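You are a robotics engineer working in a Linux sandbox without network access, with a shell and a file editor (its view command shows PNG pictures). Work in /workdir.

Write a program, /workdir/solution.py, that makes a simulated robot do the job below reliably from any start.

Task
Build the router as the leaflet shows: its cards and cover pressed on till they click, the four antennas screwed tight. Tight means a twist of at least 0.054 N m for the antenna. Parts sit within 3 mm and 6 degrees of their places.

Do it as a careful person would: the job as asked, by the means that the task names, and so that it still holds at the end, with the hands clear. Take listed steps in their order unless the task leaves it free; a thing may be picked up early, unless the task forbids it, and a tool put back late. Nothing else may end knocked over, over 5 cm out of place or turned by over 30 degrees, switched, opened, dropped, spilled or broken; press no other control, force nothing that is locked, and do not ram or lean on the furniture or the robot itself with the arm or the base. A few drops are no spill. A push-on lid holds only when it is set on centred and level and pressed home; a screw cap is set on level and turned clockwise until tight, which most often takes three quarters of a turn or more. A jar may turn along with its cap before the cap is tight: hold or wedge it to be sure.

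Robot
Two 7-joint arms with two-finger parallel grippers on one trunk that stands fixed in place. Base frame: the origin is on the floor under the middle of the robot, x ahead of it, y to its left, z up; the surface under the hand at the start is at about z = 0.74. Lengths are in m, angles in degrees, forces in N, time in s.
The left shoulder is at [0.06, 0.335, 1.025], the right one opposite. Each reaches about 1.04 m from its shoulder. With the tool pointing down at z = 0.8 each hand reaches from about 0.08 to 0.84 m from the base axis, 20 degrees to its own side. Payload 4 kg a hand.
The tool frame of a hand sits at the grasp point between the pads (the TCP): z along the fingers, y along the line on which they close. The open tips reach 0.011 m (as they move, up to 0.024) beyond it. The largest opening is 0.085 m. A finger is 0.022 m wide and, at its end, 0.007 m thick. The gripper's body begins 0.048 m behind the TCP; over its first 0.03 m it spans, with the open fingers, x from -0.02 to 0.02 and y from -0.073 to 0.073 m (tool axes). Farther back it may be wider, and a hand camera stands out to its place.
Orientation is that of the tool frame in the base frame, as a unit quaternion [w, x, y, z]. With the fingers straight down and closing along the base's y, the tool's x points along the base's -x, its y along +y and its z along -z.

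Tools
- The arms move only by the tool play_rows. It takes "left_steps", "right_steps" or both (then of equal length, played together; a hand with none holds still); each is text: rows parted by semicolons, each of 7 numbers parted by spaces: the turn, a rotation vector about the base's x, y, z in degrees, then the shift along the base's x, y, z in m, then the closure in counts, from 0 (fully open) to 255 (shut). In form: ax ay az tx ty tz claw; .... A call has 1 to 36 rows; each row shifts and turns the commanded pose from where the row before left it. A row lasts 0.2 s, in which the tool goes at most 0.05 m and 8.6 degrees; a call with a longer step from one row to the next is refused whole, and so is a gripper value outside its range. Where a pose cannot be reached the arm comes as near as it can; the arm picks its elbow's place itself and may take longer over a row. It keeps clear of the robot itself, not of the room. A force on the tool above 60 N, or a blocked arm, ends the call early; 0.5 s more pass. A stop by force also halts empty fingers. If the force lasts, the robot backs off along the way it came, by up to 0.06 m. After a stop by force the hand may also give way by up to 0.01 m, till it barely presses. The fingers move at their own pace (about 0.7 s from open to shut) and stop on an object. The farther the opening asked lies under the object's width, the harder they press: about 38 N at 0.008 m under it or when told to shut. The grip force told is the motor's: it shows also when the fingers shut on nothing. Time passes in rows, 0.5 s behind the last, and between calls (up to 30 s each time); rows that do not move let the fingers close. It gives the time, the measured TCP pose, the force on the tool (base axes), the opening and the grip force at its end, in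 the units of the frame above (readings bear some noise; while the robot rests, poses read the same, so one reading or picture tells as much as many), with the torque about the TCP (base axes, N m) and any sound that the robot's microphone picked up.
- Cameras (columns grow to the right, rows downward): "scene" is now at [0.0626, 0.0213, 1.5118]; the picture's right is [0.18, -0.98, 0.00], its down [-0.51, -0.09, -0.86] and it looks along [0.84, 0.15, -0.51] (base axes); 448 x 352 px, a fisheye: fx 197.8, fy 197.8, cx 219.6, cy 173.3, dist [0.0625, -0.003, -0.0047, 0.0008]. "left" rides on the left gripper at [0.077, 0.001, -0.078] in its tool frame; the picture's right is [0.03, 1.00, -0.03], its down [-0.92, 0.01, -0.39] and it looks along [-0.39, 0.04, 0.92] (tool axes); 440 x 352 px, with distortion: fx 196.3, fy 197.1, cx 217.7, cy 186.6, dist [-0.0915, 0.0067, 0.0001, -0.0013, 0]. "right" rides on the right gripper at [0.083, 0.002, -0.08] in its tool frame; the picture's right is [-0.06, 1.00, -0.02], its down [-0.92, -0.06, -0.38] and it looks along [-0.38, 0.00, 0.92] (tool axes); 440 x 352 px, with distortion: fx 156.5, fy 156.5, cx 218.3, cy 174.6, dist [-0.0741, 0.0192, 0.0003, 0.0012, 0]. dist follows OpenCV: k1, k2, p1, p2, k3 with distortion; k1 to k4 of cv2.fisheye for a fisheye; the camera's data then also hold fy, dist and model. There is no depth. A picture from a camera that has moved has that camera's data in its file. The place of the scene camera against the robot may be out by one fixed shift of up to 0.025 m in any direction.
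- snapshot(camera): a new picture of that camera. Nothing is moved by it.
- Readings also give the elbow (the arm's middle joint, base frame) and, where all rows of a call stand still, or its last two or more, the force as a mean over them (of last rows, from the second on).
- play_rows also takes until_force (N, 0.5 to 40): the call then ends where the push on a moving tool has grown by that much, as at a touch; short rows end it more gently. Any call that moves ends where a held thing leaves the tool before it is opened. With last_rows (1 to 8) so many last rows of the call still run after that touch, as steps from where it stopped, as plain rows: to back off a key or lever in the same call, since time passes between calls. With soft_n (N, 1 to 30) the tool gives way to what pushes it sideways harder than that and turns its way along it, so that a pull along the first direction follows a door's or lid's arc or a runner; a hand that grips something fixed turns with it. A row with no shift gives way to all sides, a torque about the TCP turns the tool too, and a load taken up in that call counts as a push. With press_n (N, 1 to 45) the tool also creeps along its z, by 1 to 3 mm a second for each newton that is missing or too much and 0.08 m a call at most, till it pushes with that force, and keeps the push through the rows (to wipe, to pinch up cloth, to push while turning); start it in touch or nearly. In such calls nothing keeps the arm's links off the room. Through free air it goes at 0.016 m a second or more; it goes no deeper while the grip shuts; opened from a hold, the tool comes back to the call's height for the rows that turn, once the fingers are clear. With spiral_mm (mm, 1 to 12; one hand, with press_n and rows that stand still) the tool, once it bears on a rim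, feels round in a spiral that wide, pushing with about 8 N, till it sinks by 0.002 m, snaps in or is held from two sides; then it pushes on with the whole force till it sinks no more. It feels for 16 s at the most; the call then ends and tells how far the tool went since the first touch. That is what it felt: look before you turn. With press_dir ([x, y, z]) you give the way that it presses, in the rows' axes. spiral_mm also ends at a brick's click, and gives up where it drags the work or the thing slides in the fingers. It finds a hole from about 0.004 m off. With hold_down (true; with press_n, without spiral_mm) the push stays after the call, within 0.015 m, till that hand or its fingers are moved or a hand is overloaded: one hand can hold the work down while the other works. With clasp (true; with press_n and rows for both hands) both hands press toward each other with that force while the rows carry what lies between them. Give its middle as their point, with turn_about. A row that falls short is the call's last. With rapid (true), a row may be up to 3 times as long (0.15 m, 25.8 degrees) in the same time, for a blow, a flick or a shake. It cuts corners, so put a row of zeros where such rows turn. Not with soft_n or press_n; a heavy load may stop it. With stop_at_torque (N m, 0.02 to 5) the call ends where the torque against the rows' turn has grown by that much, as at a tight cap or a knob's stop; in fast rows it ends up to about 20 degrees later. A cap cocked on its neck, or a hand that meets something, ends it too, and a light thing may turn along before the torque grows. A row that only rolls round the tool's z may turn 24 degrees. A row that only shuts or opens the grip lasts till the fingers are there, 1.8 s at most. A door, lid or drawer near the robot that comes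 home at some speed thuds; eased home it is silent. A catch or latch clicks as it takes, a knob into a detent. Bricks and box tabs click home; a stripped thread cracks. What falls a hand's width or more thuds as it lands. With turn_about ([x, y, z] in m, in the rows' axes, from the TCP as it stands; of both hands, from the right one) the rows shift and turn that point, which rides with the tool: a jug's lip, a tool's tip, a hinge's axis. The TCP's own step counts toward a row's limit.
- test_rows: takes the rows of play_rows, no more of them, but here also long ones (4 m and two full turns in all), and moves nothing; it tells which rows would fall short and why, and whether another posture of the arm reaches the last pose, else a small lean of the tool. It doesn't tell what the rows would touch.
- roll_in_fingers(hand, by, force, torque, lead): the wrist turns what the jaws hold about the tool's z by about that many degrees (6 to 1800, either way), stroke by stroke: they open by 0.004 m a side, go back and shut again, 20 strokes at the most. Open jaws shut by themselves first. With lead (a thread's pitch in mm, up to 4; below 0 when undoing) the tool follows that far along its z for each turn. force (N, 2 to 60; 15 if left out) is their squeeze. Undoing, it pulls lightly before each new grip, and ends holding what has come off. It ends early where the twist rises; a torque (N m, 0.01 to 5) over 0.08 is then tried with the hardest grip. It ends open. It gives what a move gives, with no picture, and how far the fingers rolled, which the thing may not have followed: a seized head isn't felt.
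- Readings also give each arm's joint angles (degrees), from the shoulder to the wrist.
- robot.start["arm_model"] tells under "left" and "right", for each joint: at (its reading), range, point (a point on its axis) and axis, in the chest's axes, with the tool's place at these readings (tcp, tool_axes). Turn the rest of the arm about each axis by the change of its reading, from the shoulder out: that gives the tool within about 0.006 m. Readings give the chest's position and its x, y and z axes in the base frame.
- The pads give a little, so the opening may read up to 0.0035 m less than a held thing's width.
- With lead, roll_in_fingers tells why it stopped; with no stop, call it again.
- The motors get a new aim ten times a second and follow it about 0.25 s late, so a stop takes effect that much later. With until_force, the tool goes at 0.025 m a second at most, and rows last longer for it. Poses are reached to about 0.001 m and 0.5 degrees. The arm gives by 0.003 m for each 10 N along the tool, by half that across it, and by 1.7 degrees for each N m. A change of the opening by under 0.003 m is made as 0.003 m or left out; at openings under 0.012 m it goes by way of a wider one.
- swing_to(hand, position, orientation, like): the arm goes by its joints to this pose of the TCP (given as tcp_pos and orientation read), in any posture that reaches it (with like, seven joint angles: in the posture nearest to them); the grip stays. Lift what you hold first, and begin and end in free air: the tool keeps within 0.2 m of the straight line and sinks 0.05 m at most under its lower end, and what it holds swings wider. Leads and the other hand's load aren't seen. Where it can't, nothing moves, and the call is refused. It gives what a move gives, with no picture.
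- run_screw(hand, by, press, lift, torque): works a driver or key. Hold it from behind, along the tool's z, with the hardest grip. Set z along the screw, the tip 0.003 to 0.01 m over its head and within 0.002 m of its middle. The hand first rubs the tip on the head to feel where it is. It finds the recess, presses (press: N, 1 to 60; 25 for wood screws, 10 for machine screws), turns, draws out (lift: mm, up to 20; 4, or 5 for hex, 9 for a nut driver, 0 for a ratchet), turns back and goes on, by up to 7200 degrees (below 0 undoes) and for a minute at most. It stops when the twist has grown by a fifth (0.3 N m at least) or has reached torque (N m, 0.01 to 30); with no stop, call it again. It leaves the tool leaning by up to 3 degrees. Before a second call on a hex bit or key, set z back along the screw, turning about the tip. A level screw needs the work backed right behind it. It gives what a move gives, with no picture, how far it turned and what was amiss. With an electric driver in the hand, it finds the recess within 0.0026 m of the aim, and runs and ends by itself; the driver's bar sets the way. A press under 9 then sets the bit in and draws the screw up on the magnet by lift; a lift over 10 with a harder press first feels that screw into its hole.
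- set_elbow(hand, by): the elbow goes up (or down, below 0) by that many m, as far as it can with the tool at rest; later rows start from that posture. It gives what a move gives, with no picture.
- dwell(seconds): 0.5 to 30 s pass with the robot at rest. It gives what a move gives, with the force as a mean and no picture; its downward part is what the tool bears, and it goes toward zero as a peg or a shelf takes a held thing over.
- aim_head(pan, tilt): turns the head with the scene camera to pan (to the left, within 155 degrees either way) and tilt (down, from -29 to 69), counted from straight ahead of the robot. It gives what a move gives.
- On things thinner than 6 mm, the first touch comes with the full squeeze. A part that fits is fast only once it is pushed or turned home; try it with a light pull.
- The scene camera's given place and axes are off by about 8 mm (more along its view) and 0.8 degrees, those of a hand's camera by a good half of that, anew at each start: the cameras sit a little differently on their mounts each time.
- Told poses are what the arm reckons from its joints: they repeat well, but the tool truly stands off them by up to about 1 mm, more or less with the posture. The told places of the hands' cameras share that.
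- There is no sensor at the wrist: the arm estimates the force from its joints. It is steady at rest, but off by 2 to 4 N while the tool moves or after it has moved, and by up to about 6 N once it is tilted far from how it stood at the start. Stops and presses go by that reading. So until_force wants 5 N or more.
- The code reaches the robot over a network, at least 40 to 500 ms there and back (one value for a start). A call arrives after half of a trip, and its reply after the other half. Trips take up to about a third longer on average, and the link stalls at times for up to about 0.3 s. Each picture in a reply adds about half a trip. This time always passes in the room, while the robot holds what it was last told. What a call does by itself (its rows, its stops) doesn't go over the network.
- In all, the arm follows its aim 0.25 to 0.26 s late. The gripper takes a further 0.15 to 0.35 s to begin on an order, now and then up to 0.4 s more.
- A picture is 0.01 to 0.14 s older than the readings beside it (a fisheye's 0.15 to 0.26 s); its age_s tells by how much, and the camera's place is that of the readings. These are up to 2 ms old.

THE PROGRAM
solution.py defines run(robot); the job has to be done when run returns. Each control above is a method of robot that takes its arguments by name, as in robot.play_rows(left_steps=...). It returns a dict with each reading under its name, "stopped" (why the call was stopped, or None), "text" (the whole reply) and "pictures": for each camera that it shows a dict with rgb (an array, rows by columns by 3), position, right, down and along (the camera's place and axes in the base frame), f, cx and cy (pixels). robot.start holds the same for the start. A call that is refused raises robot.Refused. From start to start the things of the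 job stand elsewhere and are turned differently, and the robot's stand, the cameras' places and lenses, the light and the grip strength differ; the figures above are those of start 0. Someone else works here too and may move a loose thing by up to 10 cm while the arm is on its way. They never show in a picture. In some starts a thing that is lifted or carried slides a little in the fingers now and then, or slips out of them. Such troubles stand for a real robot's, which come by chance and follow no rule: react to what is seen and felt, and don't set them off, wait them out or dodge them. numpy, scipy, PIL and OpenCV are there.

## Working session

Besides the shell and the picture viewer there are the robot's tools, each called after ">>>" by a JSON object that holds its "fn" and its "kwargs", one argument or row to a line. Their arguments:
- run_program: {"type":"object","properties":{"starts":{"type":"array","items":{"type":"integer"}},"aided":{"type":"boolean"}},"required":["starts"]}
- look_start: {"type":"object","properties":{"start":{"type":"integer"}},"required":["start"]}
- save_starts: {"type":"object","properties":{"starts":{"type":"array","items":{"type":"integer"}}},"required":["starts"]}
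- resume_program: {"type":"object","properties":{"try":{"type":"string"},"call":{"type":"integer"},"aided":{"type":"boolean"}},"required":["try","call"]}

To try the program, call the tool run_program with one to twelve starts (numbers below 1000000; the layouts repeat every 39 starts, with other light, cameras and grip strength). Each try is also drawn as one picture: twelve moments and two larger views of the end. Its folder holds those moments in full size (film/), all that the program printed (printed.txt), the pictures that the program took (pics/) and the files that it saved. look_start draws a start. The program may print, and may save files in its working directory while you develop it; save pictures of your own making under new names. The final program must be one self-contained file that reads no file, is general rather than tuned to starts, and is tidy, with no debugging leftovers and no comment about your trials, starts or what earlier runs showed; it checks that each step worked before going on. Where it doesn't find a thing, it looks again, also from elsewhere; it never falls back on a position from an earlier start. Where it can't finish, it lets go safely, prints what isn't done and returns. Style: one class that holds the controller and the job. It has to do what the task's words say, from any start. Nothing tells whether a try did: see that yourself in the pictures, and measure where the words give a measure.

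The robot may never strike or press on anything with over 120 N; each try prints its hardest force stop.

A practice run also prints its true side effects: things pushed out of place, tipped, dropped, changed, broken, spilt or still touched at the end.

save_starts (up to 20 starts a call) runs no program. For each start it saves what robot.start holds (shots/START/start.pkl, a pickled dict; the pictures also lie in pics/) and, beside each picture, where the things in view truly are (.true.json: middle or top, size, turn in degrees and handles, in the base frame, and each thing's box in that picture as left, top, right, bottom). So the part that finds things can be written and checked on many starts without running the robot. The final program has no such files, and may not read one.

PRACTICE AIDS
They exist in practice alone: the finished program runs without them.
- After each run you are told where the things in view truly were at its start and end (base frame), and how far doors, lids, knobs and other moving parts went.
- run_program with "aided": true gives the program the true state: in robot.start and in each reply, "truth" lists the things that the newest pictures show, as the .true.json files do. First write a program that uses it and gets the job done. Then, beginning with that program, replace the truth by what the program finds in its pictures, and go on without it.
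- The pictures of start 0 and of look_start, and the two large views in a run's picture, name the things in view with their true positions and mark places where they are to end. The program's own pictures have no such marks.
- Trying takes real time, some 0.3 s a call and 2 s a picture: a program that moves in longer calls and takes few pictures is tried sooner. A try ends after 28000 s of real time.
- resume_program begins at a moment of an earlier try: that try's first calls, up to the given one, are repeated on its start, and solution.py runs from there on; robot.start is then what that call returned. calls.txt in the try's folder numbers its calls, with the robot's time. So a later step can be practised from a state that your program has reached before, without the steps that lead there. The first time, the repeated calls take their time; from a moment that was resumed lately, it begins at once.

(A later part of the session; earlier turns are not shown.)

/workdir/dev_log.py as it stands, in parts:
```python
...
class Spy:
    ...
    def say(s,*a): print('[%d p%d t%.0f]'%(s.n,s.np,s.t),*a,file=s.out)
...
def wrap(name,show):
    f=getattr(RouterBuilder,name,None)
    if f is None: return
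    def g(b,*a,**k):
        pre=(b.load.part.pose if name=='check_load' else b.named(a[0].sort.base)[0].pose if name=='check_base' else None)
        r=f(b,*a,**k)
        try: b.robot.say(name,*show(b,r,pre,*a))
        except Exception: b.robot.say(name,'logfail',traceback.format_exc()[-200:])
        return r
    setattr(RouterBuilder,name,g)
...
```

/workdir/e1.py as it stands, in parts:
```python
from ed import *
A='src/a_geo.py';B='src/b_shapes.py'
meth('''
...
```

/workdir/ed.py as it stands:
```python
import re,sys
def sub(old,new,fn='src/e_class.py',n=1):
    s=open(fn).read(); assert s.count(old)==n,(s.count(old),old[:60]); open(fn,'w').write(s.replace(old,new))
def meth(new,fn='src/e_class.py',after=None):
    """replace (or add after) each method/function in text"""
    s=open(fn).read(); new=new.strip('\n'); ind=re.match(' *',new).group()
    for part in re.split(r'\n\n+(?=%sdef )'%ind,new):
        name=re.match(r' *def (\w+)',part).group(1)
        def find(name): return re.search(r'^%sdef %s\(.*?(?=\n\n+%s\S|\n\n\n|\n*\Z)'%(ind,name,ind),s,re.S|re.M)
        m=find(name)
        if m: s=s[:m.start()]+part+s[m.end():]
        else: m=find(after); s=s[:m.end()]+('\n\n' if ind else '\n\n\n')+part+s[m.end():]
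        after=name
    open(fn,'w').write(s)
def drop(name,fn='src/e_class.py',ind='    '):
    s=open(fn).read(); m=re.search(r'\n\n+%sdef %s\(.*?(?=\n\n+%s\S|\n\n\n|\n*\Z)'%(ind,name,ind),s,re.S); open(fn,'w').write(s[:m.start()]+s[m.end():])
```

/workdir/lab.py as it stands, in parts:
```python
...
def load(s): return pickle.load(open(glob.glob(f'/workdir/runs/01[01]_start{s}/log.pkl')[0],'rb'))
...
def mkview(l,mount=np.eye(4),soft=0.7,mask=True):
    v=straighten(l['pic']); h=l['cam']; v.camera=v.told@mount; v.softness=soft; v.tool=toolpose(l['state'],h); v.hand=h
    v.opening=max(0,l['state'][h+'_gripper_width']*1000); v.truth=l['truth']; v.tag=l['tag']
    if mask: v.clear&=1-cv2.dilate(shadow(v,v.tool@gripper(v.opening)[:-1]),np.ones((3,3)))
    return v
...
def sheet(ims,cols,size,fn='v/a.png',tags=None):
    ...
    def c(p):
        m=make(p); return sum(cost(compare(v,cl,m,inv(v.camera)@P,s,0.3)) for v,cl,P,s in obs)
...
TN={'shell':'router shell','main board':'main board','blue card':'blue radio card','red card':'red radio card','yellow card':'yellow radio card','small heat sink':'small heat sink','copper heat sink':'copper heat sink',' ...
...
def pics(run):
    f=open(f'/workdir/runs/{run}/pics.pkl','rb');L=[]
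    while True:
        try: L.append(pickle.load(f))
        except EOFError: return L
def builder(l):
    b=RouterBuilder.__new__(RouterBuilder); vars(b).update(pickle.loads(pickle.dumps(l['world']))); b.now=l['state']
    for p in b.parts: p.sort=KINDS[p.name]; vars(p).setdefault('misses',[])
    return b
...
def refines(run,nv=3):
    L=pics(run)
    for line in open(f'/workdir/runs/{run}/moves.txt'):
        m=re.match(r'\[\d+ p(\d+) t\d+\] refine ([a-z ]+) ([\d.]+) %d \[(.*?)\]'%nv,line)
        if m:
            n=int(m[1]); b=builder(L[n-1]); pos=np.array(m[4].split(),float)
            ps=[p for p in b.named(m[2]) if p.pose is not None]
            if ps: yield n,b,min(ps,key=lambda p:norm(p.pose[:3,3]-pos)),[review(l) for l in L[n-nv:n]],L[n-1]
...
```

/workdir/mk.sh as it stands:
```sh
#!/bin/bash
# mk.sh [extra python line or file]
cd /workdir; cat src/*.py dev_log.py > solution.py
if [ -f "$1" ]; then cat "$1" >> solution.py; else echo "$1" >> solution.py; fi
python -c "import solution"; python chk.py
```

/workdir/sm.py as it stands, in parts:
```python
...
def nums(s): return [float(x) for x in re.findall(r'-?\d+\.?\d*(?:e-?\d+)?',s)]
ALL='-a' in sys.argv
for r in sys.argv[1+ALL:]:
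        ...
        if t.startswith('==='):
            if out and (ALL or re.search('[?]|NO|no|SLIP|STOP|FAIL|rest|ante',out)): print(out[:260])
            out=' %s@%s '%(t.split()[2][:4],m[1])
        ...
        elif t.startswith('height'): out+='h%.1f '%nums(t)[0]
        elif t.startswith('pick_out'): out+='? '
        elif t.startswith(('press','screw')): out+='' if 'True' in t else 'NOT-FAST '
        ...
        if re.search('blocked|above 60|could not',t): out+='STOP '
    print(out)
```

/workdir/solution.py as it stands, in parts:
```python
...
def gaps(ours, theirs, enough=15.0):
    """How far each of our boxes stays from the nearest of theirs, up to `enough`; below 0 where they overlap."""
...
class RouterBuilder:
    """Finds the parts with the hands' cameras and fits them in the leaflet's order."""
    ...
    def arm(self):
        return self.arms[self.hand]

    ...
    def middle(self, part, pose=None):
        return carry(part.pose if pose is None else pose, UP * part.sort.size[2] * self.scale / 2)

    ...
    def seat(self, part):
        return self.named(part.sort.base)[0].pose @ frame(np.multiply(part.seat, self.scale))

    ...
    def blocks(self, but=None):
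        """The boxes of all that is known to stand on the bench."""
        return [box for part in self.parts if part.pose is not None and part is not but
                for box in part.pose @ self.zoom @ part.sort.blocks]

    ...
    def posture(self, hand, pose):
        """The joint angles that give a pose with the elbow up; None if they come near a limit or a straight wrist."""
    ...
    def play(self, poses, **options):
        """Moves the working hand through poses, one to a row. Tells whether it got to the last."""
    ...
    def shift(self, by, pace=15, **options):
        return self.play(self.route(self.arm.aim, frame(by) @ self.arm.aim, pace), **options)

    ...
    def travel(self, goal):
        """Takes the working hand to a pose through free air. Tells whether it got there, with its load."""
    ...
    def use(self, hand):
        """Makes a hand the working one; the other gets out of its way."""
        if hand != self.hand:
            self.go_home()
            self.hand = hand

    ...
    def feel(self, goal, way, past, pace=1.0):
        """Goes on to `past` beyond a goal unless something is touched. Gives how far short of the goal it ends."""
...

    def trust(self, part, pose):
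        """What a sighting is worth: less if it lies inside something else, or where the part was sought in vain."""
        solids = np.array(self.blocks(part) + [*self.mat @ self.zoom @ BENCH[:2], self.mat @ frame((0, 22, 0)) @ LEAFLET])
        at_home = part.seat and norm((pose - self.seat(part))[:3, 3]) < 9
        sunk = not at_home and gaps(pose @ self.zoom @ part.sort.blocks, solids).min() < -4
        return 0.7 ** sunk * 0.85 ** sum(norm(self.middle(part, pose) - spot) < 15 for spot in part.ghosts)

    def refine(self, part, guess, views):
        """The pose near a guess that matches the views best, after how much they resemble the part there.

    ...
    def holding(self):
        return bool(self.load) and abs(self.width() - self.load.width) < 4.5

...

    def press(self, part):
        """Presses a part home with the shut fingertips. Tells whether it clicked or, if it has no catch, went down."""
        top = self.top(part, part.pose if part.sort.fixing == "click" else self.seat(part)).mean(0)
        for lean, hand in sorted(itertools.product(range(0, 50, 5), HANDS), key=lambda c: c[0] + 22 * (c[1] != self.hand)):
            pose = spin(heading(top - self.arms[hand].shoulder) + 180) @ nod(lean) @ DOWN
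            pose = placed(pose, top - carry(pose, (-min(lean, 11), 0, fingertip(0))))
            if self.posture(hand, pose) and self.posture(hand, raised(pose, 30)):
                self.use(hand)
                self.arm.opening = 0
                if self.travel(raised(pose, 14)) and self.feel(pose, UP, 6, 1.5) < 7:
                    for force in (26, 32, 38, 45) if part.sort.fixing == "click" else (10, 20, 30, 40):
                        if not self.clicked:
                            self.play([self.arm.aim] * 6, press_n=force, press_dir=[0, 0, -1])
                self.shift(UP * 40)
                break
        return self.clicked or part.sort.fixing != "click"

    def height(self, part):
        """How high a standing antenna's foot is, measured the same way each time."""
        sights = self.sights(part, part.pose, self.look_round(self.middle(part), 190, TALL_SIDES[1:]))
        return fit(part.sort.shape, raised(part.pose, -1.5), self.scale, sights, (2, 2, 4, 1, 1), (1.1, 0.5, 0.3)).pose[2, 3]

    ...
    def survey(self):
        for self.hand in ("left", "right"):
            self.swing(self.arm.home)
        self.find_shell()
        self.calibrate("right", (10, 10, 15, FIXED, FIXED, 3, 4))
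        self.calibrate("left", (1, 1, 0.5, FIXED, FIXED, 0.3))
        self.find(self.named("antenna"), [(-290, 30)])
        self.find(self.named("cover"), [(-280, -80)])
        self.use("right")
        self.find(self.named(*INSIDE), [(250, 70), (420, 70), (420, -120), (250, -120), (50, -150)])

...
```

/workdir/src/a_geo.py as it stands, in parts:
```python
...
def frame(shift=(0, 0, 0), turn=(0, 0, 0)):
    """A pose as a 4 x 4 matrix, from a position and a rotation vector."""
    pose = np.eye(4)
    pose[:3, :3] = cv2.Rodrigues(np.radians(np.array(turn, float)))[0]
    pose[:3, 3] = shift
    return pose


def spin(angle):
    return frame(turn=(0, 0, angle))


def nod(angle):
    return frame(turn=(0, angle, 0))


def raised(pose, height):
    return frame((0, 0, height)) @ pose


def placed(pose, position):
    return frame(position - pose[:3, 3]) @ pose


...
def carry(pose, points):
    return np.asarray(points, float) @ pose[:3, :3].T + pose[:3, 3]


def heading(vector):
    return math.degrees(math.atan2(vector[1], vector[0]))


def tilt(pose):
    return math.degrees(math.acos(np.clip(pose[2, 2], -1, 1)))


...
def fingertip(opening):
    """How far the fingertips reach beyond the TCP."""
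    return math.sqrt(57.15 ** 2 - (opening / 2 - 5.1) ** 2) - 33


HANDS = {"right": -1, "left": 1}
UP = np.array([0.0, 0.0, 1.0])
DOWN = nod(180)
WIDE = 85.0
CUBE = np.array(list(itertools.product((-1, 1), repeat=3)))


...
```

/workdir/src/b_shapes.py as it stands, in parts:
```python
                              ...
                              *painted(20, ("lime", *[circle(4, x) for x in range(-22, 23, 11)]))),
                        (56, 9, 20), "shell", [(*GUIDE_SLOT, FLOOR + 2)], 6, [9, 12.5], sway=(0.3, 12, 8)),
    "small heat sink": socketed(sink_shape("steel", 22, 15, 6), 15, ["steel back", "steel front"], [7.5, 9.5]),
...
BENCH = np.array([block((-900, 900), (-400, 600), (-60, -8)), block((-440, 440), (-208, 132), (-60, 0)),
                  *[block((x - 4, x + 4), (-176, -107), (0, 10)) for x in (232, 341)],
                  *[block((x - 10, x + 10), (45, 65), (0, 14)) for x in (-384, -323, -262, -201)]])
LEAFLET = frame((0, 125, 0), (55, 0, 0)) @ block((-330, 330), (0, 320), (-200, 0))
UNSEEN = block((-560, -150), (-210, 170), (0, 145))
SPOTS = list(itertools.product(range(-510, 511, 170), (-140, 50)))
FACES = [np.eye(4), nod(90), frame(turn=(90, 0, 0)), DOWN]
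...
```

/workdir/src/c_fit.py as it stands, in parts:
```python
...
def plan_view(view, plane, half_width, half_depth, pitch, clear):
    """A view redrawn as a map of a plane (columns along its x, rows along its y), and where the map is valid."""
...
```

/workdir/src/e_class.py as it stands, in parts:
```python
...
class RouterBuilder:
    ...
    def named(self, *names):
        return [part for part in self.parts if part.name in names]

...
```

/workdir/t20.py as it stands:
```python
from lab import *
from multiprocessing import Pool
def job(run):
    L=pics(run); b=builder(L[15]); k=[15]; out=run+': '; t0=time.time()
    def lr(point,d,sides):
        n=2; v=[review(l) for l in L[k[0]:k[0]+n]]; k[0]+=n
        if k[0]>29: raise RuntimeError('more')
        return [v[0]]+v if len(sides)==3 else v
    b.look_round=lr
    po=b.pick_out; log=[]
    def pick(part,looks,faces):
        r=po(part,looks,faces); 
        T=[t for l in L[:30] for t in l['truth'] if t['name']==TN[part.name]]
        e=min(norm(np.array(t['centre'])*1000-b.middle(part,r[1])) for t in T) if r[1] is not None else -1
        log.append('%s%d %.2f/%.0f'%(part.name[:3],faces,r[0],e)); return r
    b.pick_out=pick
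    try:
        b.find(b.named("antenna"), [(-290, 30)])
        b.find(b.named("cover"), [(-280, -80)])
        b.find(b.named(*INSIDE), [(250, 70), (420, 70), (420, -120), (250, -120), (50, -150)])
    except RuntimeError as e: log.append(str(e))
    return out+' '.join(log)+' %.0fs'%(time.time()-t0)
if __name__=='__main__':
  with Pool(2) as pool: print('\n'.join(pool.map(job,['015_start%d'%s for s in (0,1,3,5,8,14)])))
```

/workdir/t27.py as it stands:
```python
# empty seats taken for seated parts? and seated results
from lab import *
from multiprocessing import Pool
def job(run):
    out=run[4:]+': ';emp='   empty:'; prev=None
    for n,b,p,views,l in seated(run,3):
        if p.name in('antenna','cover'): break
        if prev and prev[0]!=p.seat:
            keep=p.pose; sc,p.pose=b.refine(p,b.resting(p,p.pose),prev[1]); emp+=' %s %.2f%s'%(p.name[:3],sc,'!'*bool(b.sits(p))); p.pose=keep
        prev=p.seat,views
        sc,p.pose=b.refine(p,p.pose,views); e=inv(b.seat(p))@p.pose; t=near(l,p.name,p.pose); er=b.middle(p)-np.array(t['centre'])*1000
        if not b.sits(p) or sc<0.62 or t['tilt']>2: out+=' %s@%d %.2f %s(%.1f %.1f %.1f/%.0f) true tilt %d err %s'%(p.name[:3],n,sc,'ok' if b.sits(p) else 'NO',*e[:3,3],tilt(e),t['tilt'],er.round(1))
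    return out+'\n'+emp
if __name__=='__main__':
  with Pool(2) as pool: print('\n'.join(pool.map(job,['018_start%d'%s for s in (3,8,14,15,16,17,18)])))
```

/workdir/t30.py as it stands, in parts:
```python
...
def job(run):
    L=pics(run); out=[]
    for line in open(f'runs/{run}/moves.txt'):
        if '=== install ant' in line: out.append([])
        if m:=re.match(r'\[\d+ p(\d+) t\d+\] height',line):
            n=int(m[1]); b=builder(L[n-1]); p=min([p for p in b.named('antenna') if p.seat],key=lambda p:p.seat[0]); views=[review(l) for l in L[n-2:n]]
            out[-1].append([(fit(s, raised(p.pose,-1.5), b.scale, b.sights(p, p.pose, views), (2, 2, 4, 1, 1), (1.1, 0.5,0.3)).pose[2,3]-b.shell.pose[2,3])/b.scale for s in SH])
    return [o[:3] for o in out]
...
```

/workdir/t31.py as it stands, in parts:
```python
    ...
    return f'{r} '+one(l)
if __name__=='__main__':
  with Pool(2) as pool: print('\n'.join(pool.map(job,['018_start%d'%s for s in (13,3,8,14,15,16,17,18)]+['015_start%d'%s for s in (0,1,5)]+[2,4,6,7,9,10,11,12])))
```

```bash
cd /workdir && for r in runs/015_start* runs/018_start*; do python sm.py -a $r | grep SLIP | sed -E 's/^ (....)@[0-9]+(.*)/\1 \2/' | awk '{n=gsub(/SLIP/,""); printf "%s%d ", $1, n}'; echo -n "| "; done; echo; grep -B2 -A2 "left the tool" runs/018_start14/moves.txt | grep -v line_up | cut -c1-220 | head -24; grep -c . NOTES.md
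```

```text
copp1 | ligh1 | | | ligh1 batt1 | ante1 | | main2 smal1 cove1 | smal1 | | | | | batt1 | 
[85 p38 t198]     play_ l {'until_force': 6}  {} F [1.1, -0.1, 0.8] M [-0.1, 0.49, 0.06] [ 588.7 -191.4  793.5] w 0.0376 0.1
[85 p38 t198] feel [-0.47  0.24  0.36 -0.22  0.08  0.28]
[87 p38 t201]     play_ l {} stopped in row 4 (left hand): the held thing left the tool; the commanded pose is now the  {} F [-0.3, -1.0, -0.3] M [0.22, -0.03, 0.18] [ 589.2 -191.9  824. ] w 0.0 31.7
[87 p38 t201] take main board True 0.0 [ 40.  70. -30.  32.  36.  75. 134.]
[93 p41 t210] refine main board 0.85 3 [ 577. -178.  761.] err [ 1.4 -0.  -0.3] yaw 0.1 tilt 0.4/0
--
[99 p42 t226] feel [-0.47  0.35 -0.    0.05 -0.11  0.06]
[101 p42 t228] take main board True 20.8 [ 39.  73. -41.  29.  47.  78. 132.]
[102 p42 t231]     play_ l {} stopped in row 11 (left hand): the held thing left the tool; the commanded pose is now the {} F [0.5, -0.3, -0.6] M [0.13, 0.09, 0.07] [623.8 -81.3 835.4] w 0.0 31.8
[102 p42 t231] lower False
[108 p45 t239] refine main board 0.03 3 [603. -93. 752.] err [ 4.2 21.  -8.9] yaw 26.7 tilt 5.4/0
--
[259 p79 t547] feel [-0.43  0.14 -0.62 -0.06  0.1  -0.15]
[261 p79 t550] take small heat sink True 20.8 [ 32.  70.  50.  44. -29.  70. -60.]
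[262 p79 t551]     play_ r {} stopped in row 4 (right hand): the held thing left the tool; the commanded pose is now the {} F [-1.5, -0.6, 0.7] M [0.13, -0.5, 0.04] [ 763.8 -176.4  836.3] w 0.0 29.4
[262 p79 t551] lower False
[268 p82 t558] refine small heat sink 0.00 3 [ 768. -181.  754.] err [-4.6 29.5 -0.4] yaw -5.8 tilt 0.0/0
--
[474 p137 t940] feel [ 0.18 -0.48 -0.16 -0.09  0.08  0.2 ]
[476 p137 t943] take cover True 20.8 [  3.  44.  16.  85. -14.  54. -75.]
[477 p137 t944]     play_ l {} stopped in row 4 (left hand): the held thing left the tool; the commanded pose is now the  {} F [0.0, -0.3, 0.8] M [0.1, 0.18, 0.0] [595.5 381.7 948.4] w 0.0 31.9
[477 p137 t944] lower False
[483 p140 t952] refine cover 0.76 3 [598. 380. 754.] err [ 0.8  0.5 -0.7] yaw 0.5 tilt 0.0/0
14
```

```bash
cd /workdir && python - <<'E'
from ed import *
meth('''
    def press(self, part):
        """Presses a part home with the shut fingertips. Tells whether it clicked or, if it has no catch, went down."""
        top, catch = self.top(part, part.pose).mean(0), part.sort.fixing == "click"
        for lean, hand in sorted(itertools.product(range(0, 50, 5), HANDS), key=lambda c: c[0] + 22 * (c[1] != self.hand)):
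            pose = spin(heading(top - self.arms[hand].shoulder) + 180) @ nod(lean) @ DOWN
            pose = placed(pose, top - carry(pose, (-min(lean, 11), 0, fingertip(0))))
            if self.posture(hand, pose) and self.posture(hand, raised(pose, 30)):
                break
        self.use(hand)
        self.arm.opening = 0
        if self.travel(raised(pose, 14)) and self.feel(pose, UP, 6, 1.5) < 7:
            for force in (22, 30, 38, 45):
                if not self.clicked:
                    self.play([self.arm.aim] * 6, press_n=force, press_dir=[0, 0, -1])
            if catch and not self.clicked:
                self.play([raised(self.arm.aim, -force * GIVE) for force in (15, 30, 40, 47, 52, 52, 52, 25, 0)])
        proud = (self.pose() - pose)[2, 3]
        self.shift(UP * 40)
        return self.clicked if catch else proud < 2.2
''')
sub("WIDE = 85.0\n","WIDE = 85.0\nGIVE = 0.3  # mm that the arm yields to each N along the tool\n",'src/a_geo.py')
sub("[9, 12.5], sway","[9, 12.5], fixing=\"push\", sway",'src/b_shapes.py')
E
cat >> dev_log.py <<'E'
DROP=0; DROP_ONLY=None
_put=RouterBuilder.put
def _put2(b,part,hold,seating):
    rng=np.random.default_rng(int(b.robot.t*1000))
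    if seating and b.holding() and not hasattr(part,'dropped') and (not DROP_ONLY or part.name in DROP_ONLY):
        part.dropped=rng.random()<DROP
        if part.dropped:
            path=b.path(raised(hold.pose@b.load.tool,part.sort.depth+12)); k=max(int(rng.integers(len(path)))-2,0)
            if k: b.play(path[:k])
            b.arm.opening=min(b.load.width+20,85); b.play(path[k:k+3]); b.robot.say('DROP',k,len(path))
    return _put(b,part,hold,seating)
RouterBuilder.put=_put2
E
python - <<'E'
from ed import *
sub("        elif t.startswith('pick_out'): out+='? '","        elif t.startswith('DROP'): out+='DROP '\n        elif t.startswith('pick_out'): out=out.rstrip()+'? '",'sm.py')
sub("|rest|ante","|rest|DROP",'sm.py')
sub("f=getattr(RouterBuilder,name,None)","f=getattr(RouterBuilder,name,None)",'dev_log.py')
E
./mk.sh "GO_ON=True; DROP=0.6"; sed -i 's/for force in (22, 30, 38, 45):/for force in ((15,) if part.name=="red card" else (22, 30, 38, 45)):/' solution.py; python t20.py 2>&1 | cut -c1-250 | tail -6; python t27.py | cut -c1-200 | head -4
```

```text
015_start0: ant1 0.92/1 ant1 0.87/1 ant1 0.88/1 ant1 0.86/1 cov1 0.73/1 mai1 0.85/1 bat1 0.90/1 blu1 0.93/1 red1 0.95/1 yel1 0.92/1 cop1 0.81/0 fan1 0.86/1 lig1 0.58/1 sma1 0.74/1 sma1 0.65/2 lig1 0.58/1 sma1 0.65/2 46s
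015_start1: ant1 0.90/1 ant1 0.89/1 ant1 0.88/1 ant1 0.86/2 cov1 0.66/1 cov1 0.66/1 mai1 0.83/1 bat1 0.89/1 blu1 0.91/1 red1 0.88/1 yel1 0.83/1 cop1 0.76/1 fan1 0.86/1 lig1 0.93/1 sma1 0.65/1 sma1 0.65/1 sma1 0.65/1 sma1 0.65/1 54s
015_start3: ant1 0.90/1 ant1 0.89/2 ant1 0.78/2 ant1 0.89/2 cov1 0.65/2 cov1 0.65/2 mai1 0.85/1 bat1 0.86/1 blu1 0.92/2 red1 0.91/2 yel1 0.62/6 cop1 0.72/1 fan1 0.90/1 lig1 0.85/2 sma1 0.69/1 sma1 0.69/1 yel1 0.62/6 sma1 0.69/1 sma1 0.54/175 52s
015_start5: ant1 0.93/1 ant1 0.89/2 ant1 0.75/1 ant1 0.83/2 cov1 0.79/2 mai1 0.82/3 bat1 0.92/2 blu1 0.97/1 red1 0.94/1 yel1 0.82/1 cop1 0.86/1 fan1 0.83/1 lig1 0.92/1 sma1 0.73/1 sma1 0.63/3 sma1 0.63/3 45s
015_start8: ant1 0.94/1 ant1 0.92/1 ant1 0.86/1 ant1 0.82/1 cov1 0.82/2 mai1 0.84/3 bat1 0.92/2 blu1 0.61/1 red1 0.91/2 yel1 0.89/2 cop1 0.85/2 fan1 0.88/2 lig1 0.92/2 sma1 0.77/2 sma1 0.39/339 blu1 0.61/1 sma1 0.39/339 sma4 0.00/-1 more 55s
015_start14: ant1 0.91/1 ant1 0.86/1 ant1 0.86/1 ant1 0.76/1 cov1 0.78/1 mai1 0.79/1 bat1 0.92/2 blu1 0.91/1 red1 0.93/2 yel1 0.96/1 cop1 0.85/2 fan1 0.88/2 lig1 0.86/2 sma1 0.79/1 sma1 0.70/2 44s
start3: 
   empty: blu 0.29 red 0.28 yel 0.29 sma 0.37 sma 0.29 cop 0.05 lig 0.16! bat 0.07 fan 0.19
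start8:  cop@90 0.54 NO(7.7 -6.8 -1.2/1) true tilt 0 err [-5.   1.4 -2.9] cop@94 0.69 NO(2.0 -4.1 -3.3/5) true tilt 0 err [-5.6  7.3 -5. ] cop@100 0.88 NO(5.5 2.1 -0.0/0) true tilt 0 err [-0.5  2.9 -1
   empty: blu 0.31 red 0.28 yel 0.30 sma 0.35 sma 0.34 cop 0.04 lig 0.11 bat 0.07! fan 0.15!
```

```bash
cd /workdir && python - <<'E'
from lab import *
ims=[];tags=[]
for r in ['018_start%d'%s for s in (3,8,14,15,16,17,18)]+['015_start%d'%s for s in (0,1,5)]:
    f=open(f'runs/{r}/pics.pkl','rb'); L=[pickle.load(f) for _ in range(24)]; b=builder(L[23]); acc=0;w=0
    for k in (1,20,22) if '018' in r else (1,19,21):
        if L[k]['cam']!='right': continue
        v=mkview(L[k],b.arms['right'].mount); p,ok=plan_view(v,b.mat@frame((150,90,-8)),400,160,2.2,v.clear)
        acc=np.where(ok[...,None]>0,p,acc)
    im=np.ascontiguousarray(acc); P=lambda x,y:(int((x+250)/2.2),int((y+70)/2.2))
    cv2.rectangle(im,P(-330,147),P(330,400),(255,0,0),1); ims.append(im[::-1]); tags.append(r[9:])
sheet(ims,4,(365,147),tags=tags)
E
```

```text
(no output)
```

View /workdir/v/a.png

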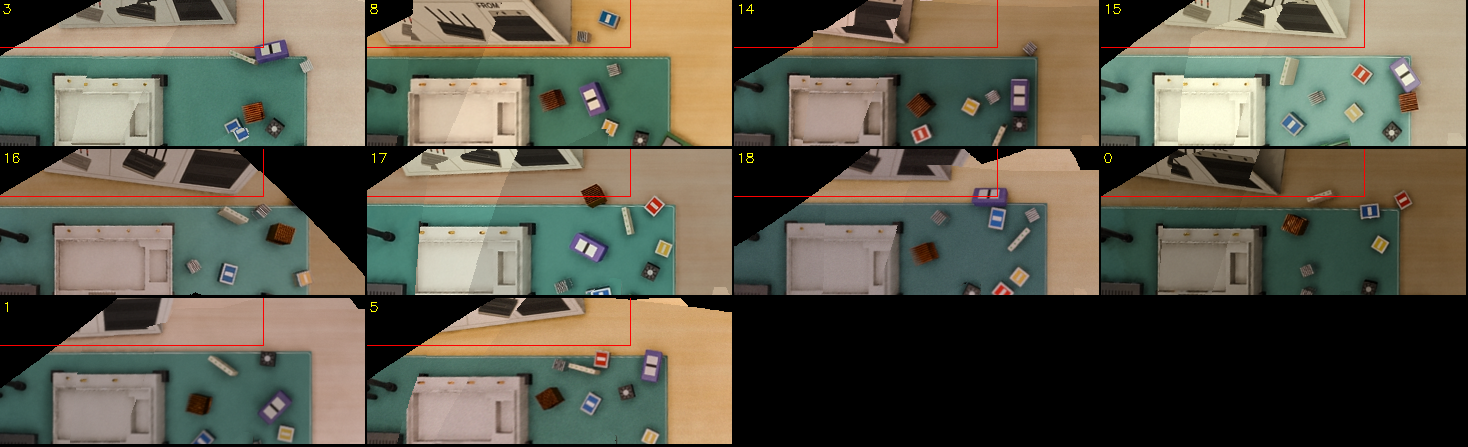

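```bash
cd /workdir && python - <<'E'
from ed import *
meth('''
    def trust(self, part, pose):
        """What a sighting is worth: less inside something else, where the leaflet may stand, or where it misled before."""
        boxes = pose @ self.zoom @ part.sort.blocks
        at_home = part.seat and norm((pose - self.seat(part))[:3, 3]) < 9
        sunk = not at_home and gaps(boxes, np.array(self.blocks(part) + list(self.mat @ self.zoom @ BENCH[:2]))).min() < -4
        ghosts = sum(norm(self.middle(part, pose) - spot) < 15 for spot in part.ghosts)
        return 0.7 ** sunk * 0.85 ** ghosts * 0.9 ** (gaps(boxes, self.mat @ LEAFLET).min() < -25)
''')
sub("(-140, 50)))","(-130, 100)))",'src/b_shapes.py')
sub("[(250, 70), (420, 70), (420, -120), (250, -120), (50, -150)]","[(240, 90), (400, 90), (400, -110), (240, -110), (50, -150)]")
E
./mk.sh "GO_ON=True; DROP=0.6"; sed -i 's/for force in (22, 30, 38, 45):/for force in ((15,) if part.name=="red card" else (22, 30, 38, 45)):/' solution.py; python t27.py | cut -c1-200 | head -2
```

```text
start3: 
   empty: blu 0.29 red 0.28 yel 0.29 sma 0.37 sma 0.29 cop 0.05 lig 0.16! bat 0.07 fan 0.19
```

>>> {"fn": "run_program", "kwargs": {
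  "starts": [13,19,2,4,6,54],
  "aided": true
}}

```text
start 13: the program ran to its end; ended at 2784 s after 1287 calls; force stops 0; side effects: none; picture: runs/019_start13/film.png
truly, at the start (base frame, m): main board middle [0.494, -0.361, 0.771], turned 168.0 degrees; copper heat sink middle [0.694, -0.308, 0.767], turned 85.0 degrees; small heat sink middle [0.674, -0.472, 0.765], turned 32.0 degrees; small heat sink middle [0.597, -0.459, 0.765], turned -150.0 degrees; cooling fan middle [0.716, -0.455, 0.764], turned 25.0 degrees; backup battery middle [0.776, -0.452, 0.767], turned 32.0 degrees; light guide middle [0.77, -0.379, 0.768], turned 167.0 degrees; blue radio card middle [0.484, -0.187, 0.762], turned -75.0 degrees; red radio card middle [0.654, -0.22, 0.762], turned 14.0 degrees; yellow radio card middle [0.667, -0.412, 0.762], turned -9.0 degrees; router cover middle [0.554, 0.242, 0.773], turned -90.0 degrees; antenna middle [0.73, 0.34, 0.827], turned 137.0 degrees; antenna middle [0.725, 0.26, 0.827], turned -161.0 degrees; antenna middle [0.734, 0.212, 0.827], turned 50.0 degrees; antenna middle [0.72, 0.157, 0.827], turned -88.0 degrees; teal router board middle [0.632, -0.044, 0.761], turned -88.0 degrees
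truly, at the end (base frame, m): router cover middle [0.661, -0.043, 0.791], turned -88.0 degrees; antenna middle [0.737, 0.052, 0.845], turned 105.0 degrees; antenna middle [0.823, 0.032, 0.756], turned -11.0 degrees; antenna middle [0.765, -0.097, 0.764], turned 6.0 degrees; antenna middle [0.827, -0.092, 0.756], turned -3.0 degrees
antenna FAILED go into its place")
RuntimeError: the antenna won't go into its place
antenna FAILED go into its place")
RuntimeError: the antenna won't go into its place
antenna FAILED go into its place")
RuntimeError: the antenna won't go into its place
The router is built.
wall 3248 sim 2784 pics 398

start 19: the program ran to its end; ended at 4353 s after 1536 calls; force stops 2, the hardest at 64 N; side effects: none; picture: runs/019_start19/film.png
truly, at the start (base frame, m): main board middle [0.497, -0.22, 0.769], turned 41.0 degrees; copper heat sink middle [0.617, -0.254, 0.763], turned 46.0 degrees; small heat sink middle [0.753, -0.321, 0.761], turned -152.0 degrees; small heat sink middle [0.584, -0.103, 0.761], turned 56.0 degrees; cooling fan middle [0.595, -0.304, 0.76], turned 80.0 degrees; backup battery middle [0.641, -0.105, 0.763], turned -2.0 degrees; light guide middle [0.719, -0.109, 0.764], turned 111.0 degrees; blue radio card middle [0.667, -0.199, 0.758], turned 128.0 degrees; red radio card middle [0.727, -0.237, 0.758], turned 16.0 degrees; yellow radio card middle [0.572, -0.361, 0.758], turned -144.0 degrees; router cover middle [0.523, 0.359, 0.769], turned -90.0 degrees; antenna middle [0.681, 0.43, 0.823], turned -120.0 degrees; antenna middle [0.69, 0.381, 0.823], turned -107.0 degrees; antenna middle [0.699, 0.309, 0.823], turned -154.0 degrees; antenna middle [0.689, 0.274, 0.823], turned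 -88.0 degrees; teal router board middle [0.6, 0.074, 0.757], turned -88.0 degrees
truly, at the end (base frame, m): router cover middle [0.63, 0.076, 0.787], turned 92.0 degrees; antenna middle [0.706, 0.17, 0.841], turned 101.0 degrees; antenna middle [0.708, 0.109, 0.841], turned 130.0 degrees; antenna middle [0.71, 0.047, 0.841], turned 67.0 degrees; antenna middle [0.712, -0.014, 0.841], turned 121.0 degrees
small heat sink FAILED its place")
RuntimeError: the small heat sink won't go into its place
small heat sink FAILED n't be made out")
RuntimeError: the small heat sink can't be made out
The router is built.
wall 6412 sim 4352 pics 464

start 2: the program ran to its end; ended at 5238 s after 1875 calls; force stops 0; side effects: none; picture: runs/019_start2/film.png
truly, at the start (base frame, m): main board middle [0.511, -0.354, 0.759], turned -92.0 degrees; copper heat sink middle [0.694, -0.248, 0.753], turned 54.0 degrees; small heat sink middle [0.445, -0.218, 0.751], turned -103.0 degrees; small heat sink middle [0.736, -0.433, 0.751], turned 91.0 degrees; cooling fan middle [0.586, -0.439, 0.75], turned -28.0 degrees; backup battery middle [0.647, -0.462, 0.753], turned -120.0 degrees; light guide middle [0.761, -0.28, 0.746], turned 94.0 degrees; blue radio card middle [0.507, -0.487, 0.745], turned 167.0 degrees; red radio card middle [0.591, -0.212, 0.748], turned 162.0 degrees; yellow radio card middle [0.744, -0.486, 0.746], turned -140.0 degrees; router cover middle [0.537, 0.234, 0.759], turned -94.0 degrees; antenna middle [0.67, 0.321, 0.812], turned -21.0 degrees; antenna middle [0.674, 0.26, 0.812], turned -137.0 degrees; antenna middle [0.681, 0.174, 0.812], turned 114.0 degrees; antenna middle [0.693, 0.14, 0.812], turned -92.0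 degrees; teal router board middle [0.594, -0.049, 0.747], turned -92.0 degrees
truly, at the end (base frame, m): small heat sink middle [0.627, -0.183, 0.751], turned 88.0 degrees; light guide middle [0.785, -0.278, 0.741], turned 94.0 degrees; router cover middle [0.621, -0.05, 0.777], turned 88.0 degrees; antenna middle [0.684, -0.027, 0.785], turned 156.0 degrees; antenna middle [0.7, -0.023, 0.829], turned 135.0 degrees; antenna middle [0.697, -0.082, 0.829], turned 38.0 degrees; antenna middle [0.695, -0.142, 0.829], turned -160.0 degrees
small heat sink FAILED its place")
RuntimeError: the small heat sink won't go into its place
light guide FAILED nto its place")
RuntimeError: the light guide won't go into its place
light guide FAILED nto its place")
RuntimeError: the light guide won't go into its place
small heat sink FAILED its place")
RuntimeError: the small heat sink won't go into its place
antenna FAILED go into its place")
RuntimeError: the antenna won't go into its place
The router is built.
wall 6701 sim 5238 pics 593

start 4: the program ran to its end; ended at 2288 s after 954 calls; force stops 0; side effects: none; picture: runs/019_start4/film.png
truly, at the start (base frame, m): main board middle [0.49, -0.289, 0.76], turned -86.0 degrees; copper heat sink middle [0.64, -0.293, 0.754], turned -68.0 degrees; small heat sink middle [0.731, -0.25, 0.753], turned -111.0 degrees; small heat sink middle [0.732, -0.181, 0.753], turned 113.0 degrees; cooling fan middle [0.619, -0.347, 0.751], turned -102.0 degrees; backup battery middle [0.748, -0.364, 0.755], turned 90.0 degrees; light guide middle [0.695, -0.224, 0.755], turned 109.0 degrees; blue radio card middle [0.623, -0.232, 0.75], turned -109.0 degrees; red radio card middle [0.409, -0.126,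 0.747], turned 122.0 degrees; yellow radio card middle [0.614, -0.403, 0.742], turned -18.0 degrees; router cover middle [0.485, 0.313, 0.76], turned -88.0 degrees; antenna middle [0.612, 0.413, 0.813], turned -165.0 degrees; antenna middle [0.63, 0.383, 0.813], turned -78.0 degrees; antenna middle [0.621, 0.31, 0.813], turned -127.0 degrees; antenna middle [0.649, 0.238, 0.813], turned -86.0 degrees; teal router board middle [0.574, 0.042, 0.749], turned -86.0 degrees
truly, at the end (base frame, m): router cover middle [0.602, 0.044, 0.778], turned -85.0 degrees; antenna middle [0.671, 0.139, 0.83], turned -129.0 degrees; antenna middle [0.675, 0.08, 0.83], turned -42.0 degrees; antenna middle [0.68, 0.021, 0.83], turned -92.0 degrees; antenna middle [0.685, -0.039, 0.83], turned -35.0 degrees
copper heat sink FAILED refused"])
Refused: row 1 steps farther than a row can; nothing moved
The router is built.
wall 2911 sim 2287 pics 225

start 6: the program ran to its end; ended at 2478 s after 1017 calls; force stops 0; side effects: none; picture: runs/019_start6/film.png
truly, at the start (base frame, m): main board middle [0.463, -0.302, 0.761], turned 93.0 degrees; copper heat sink middle [0.665, -0.241, 0.758], turned 82.0 degrees; small heat sink middle [0.69, -0.399, 0.756], turned 82.0 degrees; small heat sink middle [0.523, -0.425, 0.756], turned -176.0 degrees; cooling fan middle [0.661, -0.358, 0.755], turned -65.0 degrees; backup battery middle [0.791, -0.42, 0.751], turned 146.0 degrees; light guide middle [0.74, -0.249, 0.759], turned 156.0 degrees; blue radio card middle [0.579, -0.253, 0.754], turned 29.0 degrees; red radio card middle [0.401, -0.038, 0.75], turned 39.0 degrees; yellow radio card middle [0.621, -0.394, 0.754], turned -51.0 degrees;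 router cover middle [0.488, 0.248, 0.764], turned -87.0 degrees; antenna middle [0.612, 0.363, 0.814], turned 123.0 degrees; antenna middle [0.624, 0.309, 0.814], turned 167.0 degrees; antenna middle [0.638, 0.255, 0.814], turned -114.0 degrees; antenna middle [0.648, 0.177, 0.814], turned -85.0 degrees; teal router board middle [0.577, -0.015, 0.752], turned -85.0 degrees
truly, at the end (base frame, m): router cover middle [0.603, -0.013, 0.781], turned -85.0 degrees; antenna middle [0.67, 0.08, 0.831], turned 4.0 degrees; antenna middle [0.675, 0.023, 0.831], turned 48.0 degrees; antenna middle [0.68, -0.035, 0.831], turned 143.0 degrees; antenna middle [0.685, -0.092, 0.831], turned 150.0 degrees
The router is built.
wall 3263 sim 2478 pics 237

start 54: the program ran to its end; ended at 3515 s after 1453 calls; force stops 0; side effects: none; picture: runs/019_start54/film.png
truly, at the start (base frame, m): main board middle [0.516, -0.134, 0.764], turned 21.0 degrees; copper heat sink middle [0.705, -0.273, 0.758], turned 15.0 degrees; small heat sink middle [0.695, -0.085, 0.757], turned 31.0 degrees; small heat sink middle [0.559, -0.279, 0.757], turned 100.0 degrees; cooling fan middle [0.64, -0.245, 0.756], turned -129.0 degrees; backup battery middle [0.76, -0.261, 0.759], turned -50.0 degrees; light guide middle [0.744, -0.026, 0.759], turned -9.0 degrees; blue radio card middle [0.636, -0.039, 0.754], turned -37.0 degrees; red radio card middle [0.753, -0.172, 0.754], turned -33.0 degrees; yellow radio card middle [0.672, -0.163, 0.754], turned -134.0 degrees; router cover middle [0.501, 0.421, 0.765], turned -87.0 degrees; antenna middle [0.646, 0.514, 0.818], turned -35.0 degrees; antenna middle [0.645, 0.459, 0.818], turned 147.0 degrees;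 antenna middle [0.647, 0.391, 0.818], turned -45.0 degrees; antenna middle [0.671, 0.348, 0.818], turned -85.0 degrees; teal router board middle [0.596, 0.144, 0.753], turned -85.0 degrees
truly, at the end (base frame, m): router cover middle [0.624, 0.146, 0.783], turned 95.0 degrees; antenna middle [0.807, 0.226, 0.748], turned 4.0 degrees; antenna middle [0.699, 0.521, 0.756], turned 125.0 degrees; antenna middle [0.791, 0.321, 0.752], turned 67.0 degrees; antenna middle [0.71, 0.063, 0.836], turned 157.0 degrees
red card FAILED o into its place")
RuntimeError: the red card won't go into its place
small heat sink FAILED refused"])
Refused: row 1 steps farther than a row can; nothing moved
light guide FAILED nto its place")
RuntimeError: the light guide won't go into its place
antenna FAILED ~~~~~~~~~~~~~~~~^^^
IndexError: list index out of range
antenna FAILED go into its place")
RuntimeError: the antenna won't go into its place
antenna FAILED Refused(got["refused"])
Refused: it found no way there; nothing moved
The router is built.
wall 4672 sim 3515 pics 507
```

```bash
cd /workdir; python - <<'E'
from ed import *
sub("print(out[:260])","print(short(out))",'sm.py')
sub("    print(out)\n","    print(short(out))\n",'sm.py')
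sub("ALL='-a'","def short(o):\n    if not ALL: o=re.sub(r' (f|sp|h)-?[\\d.]+|(?<=ok)\\(.*?\\)','',o)\n    o=re.sub(r'\\?{4,}',lambda m:'?%d'%len(m[0]),o)\n    return re.sub(r'( [^()]{3,30}?)\\1{2,}',lambda m:m[1]+'*%d'%(len(m[0])//len(m[1])),o)[:200]\nALL='-a'",'sm.py')
E
python sm.py runs/019_start*
```

```text
# 019_start13
 main@65? R ok 
 smal@195 R DROP? R ok 
 smal@244 R DROP? R ok 
 copp@296 R ld2.1,0.0? ok 
 ligh@326 R DROP? R ok 
 batt@374 R DROP?4 R ok 
 fan@434 R DROP? R ok 
 ante@527 L DROP? R notake R notake?*6? noplan? noplan FAILED 
 ante@627 L DROP?5 noplan??? noplan?*463 R notake?? L notake? L notake??? R notake FAILED 
 ante@1032 L DROP? Lrest R? Lrest notake? Lrest notake? noplan?*3? noplan?? Lrest notake FAILED 
 ante@1179 L ok 
# 019_start19
 main@64 R DROP? NO(16.6 -5.1 9.9/3.4) R? ok 
 red@146 R ok NOT-FAST L ok snap 
 smal@253 R DROP?5 noplan?*4?? noplan?15 noplan? noplan?? noplan? noplan FAILED 
 smal@382 R DROP? NO(20.1 4.8 4.1/1.3) R ok 
 copp@426? R ok 
 ligh@456 R DROP?? Lrest Lrest L ld-2.1,0.0 ok 
 smal@629?? noplan?? noplan? Lrest?33 noplan?*4? noplan? noplan?149 FAILED 
 cove@1010? R ok NOT-FAST R ok NOT-FAST R ok snap30 
 ante@1426 L DROP? L ok 
# 019_start2
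 main@64 R DROP NO(9.5 -2.9 7.8/0.2) R ok 
 red@159 R ok NOT-FAST R ok snap 
 yell@225 R DROP? NO(-0.1 -0.0 1.8/177.7) noplan NO(-0.2 -0.1 1.6/177.9) noplan NO(-0.2 -0.0 1.4/179.0) noplan? R ok snap38 
 smal@308 R DROP? R ok 
 smal@356 R DROP? NO(0.1 -0.1 1.6/170.9) noplan NO(0.1 -0.2 2.0/169.7) noplan NO(0.0 -0.2 1.4/170.7) noplan? NO(0.0 -0.2 1.7/170.2) noplan?? Rrest notake?? noplan?*3? R notake FAILED 
 copp@462 R DROP? R ok 
 ligh@511 R DROP?5 noplan? noplan??? Lrest notake? Lrest notake?? noplan?*421 Rrest notake FAILED 
 batt@689 R DROP? R ok 
 fan@750 R DROP? R ok 
 ligh@805? Rrest notake? noplan? noplan?? noplan?*39 Rrest notake?? NO(-1.3 2.8 2.1/165.1) noplan? NO(1.7 5.9 -6.5/171.2) noplan? NO(-1.7 5.9 -5.7/172.6) noplan FAILED 
 smal@907?? R notake? noplan?56 Rrest?14 noplan? noplan?? NO(-0.3 -0.4 1.3/178.2) noplan?? Rrest notake?? NO(-0.5 -0.5 1.6/175.4) noplan? NO(-0.3 -0.5 1.4/177.9) noplan? NO(-0.3 -0.5 1.3/177.5) noplan
 cove@1148? R DROP? R ok snap30 
 ante@1198 R DROP?18 R ok 
 ante@1543 L DROP? Rrest L SLIP? NO(-20.3 -8.2 8.5/103.1) Lrest R?19 L notake?? R notake*3? R notake FAILED 
# 019_start4
 main@65 R DROP? R ok 
 yell@193 R DROP? R ok snap30 
 smal@249 R DROP? R ok 
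 smal@298 R DROP? R ok 
 copp@350 R SLIP FAILED 
 ligh@367 R DROP? Rrest Rrest R ok 
 ante@862 L ok 
# 019_start54
 main@64 R DROP? R ok 
 red@153 R DROP? NO(-0.3 0.3 0.4/177.3) noplan NO(-0.3 0.2 -0.1/176.6) noplan NO(-0.3 0.2 0.1/177.7) noplan? NO(-0.3 0.2 0.4/177.3) noplan? NO(-0.4 0.2 0.2/177.0) noplan? NO(-0.2 0.1 0.9/177.7) noplan
 yell@261? L DROP?? L ok snap30 
 smal@342 R SLIP FAILED 
 ligh@391 R DROP? noplan?*5?? noplan?*3? Rrest notake FAILED 
 ligh@585? Rrest? Lrest? L ok 
 smal@665? L ld-3.6,0.0 NO(-1.9 -2.3 2.1/2.2) L ok 
 cove@731 L DROP?4 L ok snap38 
 ante@788?? L ok 
 ante@903?? Lrest? noplan Lrest FAILED 
 ante@939? noplan?*558 R notake?54 Lrest notake? Lrest notake?? noplan?39 L notake FAILED 
 ante@1403 L DROP? Lrest FAILED thud 
# 019_start6
 main@65 R DROP NO(1.4 -1.6 3.9/2.5) R ok 
 blue@113 R DROP?? R ok snap22 
 red@168 L ok NOT-FAST L ok snap 
 yell@237 R DROP? R ok snap38 
 smal@325 R DROP? R ok 
 copp@373 R DROP? R ok 
 batt@459 R DROP ok 
 fan@487 R DROP? R ok 
 ante@576 R DROP? R ok 
 ante@903 L ok 
```

```bash
cd /workdir && cat > t32.py <<'E'
# after each drop: truth and what was found
from lab import *
def drops(run):
    lines=open(f'runs/{run}/moves.txt').read().split('\n')
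    for i,line in enumerate(lines):
        if '=== install' in line: name=line.split('install ')[1].split(' wall')[0]
        if '] DROP' in line or 'left the tool' in line: yield name,int(re.match(r'\[\d+ p(\d+)',line)[1]),lines[i+1:]
if __name__=='__main__':
  for run in sys.argv[1:]:
    run=run.split('/')[-1]; L=pics(run)
    for name,n,rest in drops(run):
        if n+3>len(L): continue
        b=builder(L[n]); p=[p for p in b.named(name) if p.seat and not p.done]
        if not p: continue
        p=p[0]; T=[t for l in L[n:n+3] for t in l['truth'] if t['name']==TN[name] and all(q is p or q.pose is None or norm(b.middle(q)-np.array(t['centre'])*1000)>8 for q in b.named(name))]
        o='%s %-5s p%d guess %s'%(run[9:],name[:5],n,carry(inv(b.mat),b.middle(p))[:2].astype(int))
        if T: o+=' true %s t%s y%d'%(carry(inv(b.mat),np.array(T[0]['centre'])*1000).round().astype(int),T[0]['tilt'],T[0]['yaw'])
        ev=[]
        for l in rest:
            if '] plan' in l: ev.append('noplan' if 'cost' not in l else 'c'+re.search(r'cost ([\d.]+)',l)[1]); k=int(re.match(r'\[\d+ p(\d+)',l)[1]); break
            if 'pick_out '+name in l: ev.append(l.split()[-1])
        q=builder(L[min(k,len(L)-1)]).parts[[x is p for x in b.parts].index(True)]
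        if T and q.pose is not None: o+=' got e%.0f t%.0f'%(norm(b.middle(q)-np.array(T[0]['centre'])*1000),tilt(q.pose))
        print(o,*ev[:2],ev[-1] if len(ev)>2 else '')
E
python t32.py runs/019_start*; grep -h -B3 -A9 "FAILED" runs/019_start4/moves.txt | cut -c1-200
```

```text
13 small p66 guess [229 -37] true [307 -58   8] t0 y-131 got e1 t0 0.70 c0.8 
13 small p81 guess [119 -25] true [182 -22   8] t0 y70 got e1 t0 0.86 c0.7 
13 light p104 guess [312  74] true [339  88  11] t0 y167 got e1 t0 0.85 c1.3 
13 batte p116 guess [95 -5] true [144   7  10] t0 y93 got e1 t0 0.52 0.63 c2.0
13 fan   p133 guess [378  25] true [413  35   7] t0 y28 got e1 t0 0.68 c0.9 
13 anten p159 guess [54 67] true [ 56 108   7] t90 y5 got e1 t90 0.83 c12.0 
13 anten p203 guess [31 69] true [58 92  7] t90 y6 got e1 t87 0.51 0.07 noplan
13 anten p335 guess [-108   65] true [-123  106    7] t90 y-147 got e1 t90 0.80 c20.3 
19 main  p34 guess [-23  -4] true [ -8 -11  29] t3 y-81 got e2 t3 0.82 c0.7 
19 small p78 guess [47 11] true [42 13 25] t88 y73 got e95 t164 0.42 0.41 noplan
19 small p137 guess [  4 -33] true [ 23 -29  23] t0 y-92 got e2 t1 0.77 c0.7 
19 light p157 guess [155  53] true [169  83   5] t90 y118 got e1 t90 0.65 0.65 c12.2
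19 anten p446 guess [-313   54] true [-350   52   71] t0 y-120 got e2 t0 0.79 c0.5 
2 main  p34 guess [-22  -5] true [-14  -6  26] t0 y-93 got e2 t0 c0.7 
2 yello p72 guess [41 27] true [102  50  28] t0 y-76 got e104 t178 0.89 noplan 
2 small p99 guess [ 154 -149] true [ 174 -180    8] t0 y-99 got e2 t0 0.65 c0.7 
2 small p114 guess [70 -3] true [134  20   8] t0 y89 got e141 t171 0.69 noplan 
2 coppe p159 guess [-12  -5] true [77 27 29] t9 y69 got e1 t8 0.81 c1.1 
2 light p174 guess [224 137] true [222 161  -2] t90 y94 got e2 t90 0.41 0.45 noplan
2 batte p246 guess [370  25] true [410  30  10] t0 y-120 got e1 t0 0.83 c1.9 
2 fan   p261 guess [339 -32] true [391 -31   7] t0 y-23 got e1 t0 0.70 c0.8 
2 cover p437 guess [210 -28] true [218 -28  30] t7 y-92 got e1 t7 0.60 c1.1 
2 anten p449 guess [-157   53] true [-175   24   69] t33 y-82 got e1 t33 0.28 0.07 c0.8
2 anten p519 guess [-196   50] true [-214   69   16] t98 y31 got e2 t99 0.74 c10.7 
2 anten p531 guess [-90  65] true [-156  107   14] t103 y115 got e2 t103 0.77 c11.8 
4 main  p34 guess [ 290 -133] true [ 319 -146   15] t4 y-87 got e1 t4 0.82 c0.7 
4 yello p65 guess [225  -6] true [284 -13   5] t0 y-44 got e1 t0 0.79 c0.9 
4 small p80 guess [202  87] true [234 103   8] t0 y113 got e1 t0 0.81 c1.0 
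4 small p95 guess [70 -1] true [137  27   8] t0 y-95 got e1 t4 0.78 c1.3 
4 light p114 guess [259  57] true [271  77   5] t90 y108 got e1 t90 0.69 c9.3 
54 main  p34 guess [ 35 -26] true [ 71 -44  30] t0 y-50 got e1 t1 0.78 c0.9 
54 red c p57 guess [-3 27] true [92 25 22] t23 y-25 got e133 t177 0.87 noplan 
54 yello p98 guess [274   9] true [304   1   4] t0 y-133 got e2 t0 0.57 0.61 c1.8
54 light p133 guess [-24 -64] true [  4 -24  19] t90 y102 got e1 t88 0.70 noplan 
54 cover p234 guess [-192  -77] true [-213  -39   26] t10 y-127 got e2 t9 0.53 0.52 c0.9
54 anten p500 guess [-91  67] true [-57 186  -2] t90 y2 got e3 t90 0.68 c21.7 
6 main  p34 guess [-20  -5] true [-21  -5  21] t3 y-85 got e1 t2 c0.7 
6 blue  p46 guess [ 77 -19] true [140 -34   5] t0 y51 got e1 t0 0.59 0.62 c6.1
6 yello p77 guess [230  -8] true [300 -18   5] t0 y-58 got e1 t0 0.87 c0.8 
6 small p100 guess [ 76 -46] true [164 -66   7] t0 y-120 got e1 t0 0.65 c0.7 
6 coppe p115 guess [115   7] true [166  16   9] t0 y79 got e1 t0 0.84 c0.9 
6 batte p138 guess [88 -3] true [88 -5 21] t2 y-85 got e3 t0 c0.8 
6 fan   p145 guess [110 -20] true [170 -11   6] t0 y-23 got e1 t0 0.70 c0.9 
6 anten p171 guess [-106   53] true [-185   51   65] t0 y-93 got e1 t0 0.79 c1.5 
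[362 p110 t814] feel [ 0.05 -0.23 -0.23  0.22  0.04  0.06]
[364 p110 t818] take copper heat sink True 33.1 [-1. 51. -8. 74.  8. 56. 14.]
[365 p110 t818]     play_ r {} stopped in row 1 (right hand): the held thing left the tool; the commanded pose is now the {} F [-0.7, -0.3, -0.2] M [0.02, -0.12, -0.11] [ 639.9 -292.7  810.5] w 0.0 34
[365 p110 t818] FAILED *{f"{self.hand}_steps": ";".join(rows)}, **options)
               ~~~~~~~~~~~~~~~~~~~~^^^^^^^^^^^^^^^^^^^^^^^^^^^^^^^^^^^^^^^^^^^^^^^^^^^^^
  File "solution.py", line 1323, in f
    r=getattr(s.r,name)(**k); s.n+=1; s.t=r.get('time_s',s.t); b=s.b
           ~~~~~~~~~~~~^^
Refused: row 1 steps farther than a row can; nothing moved
```

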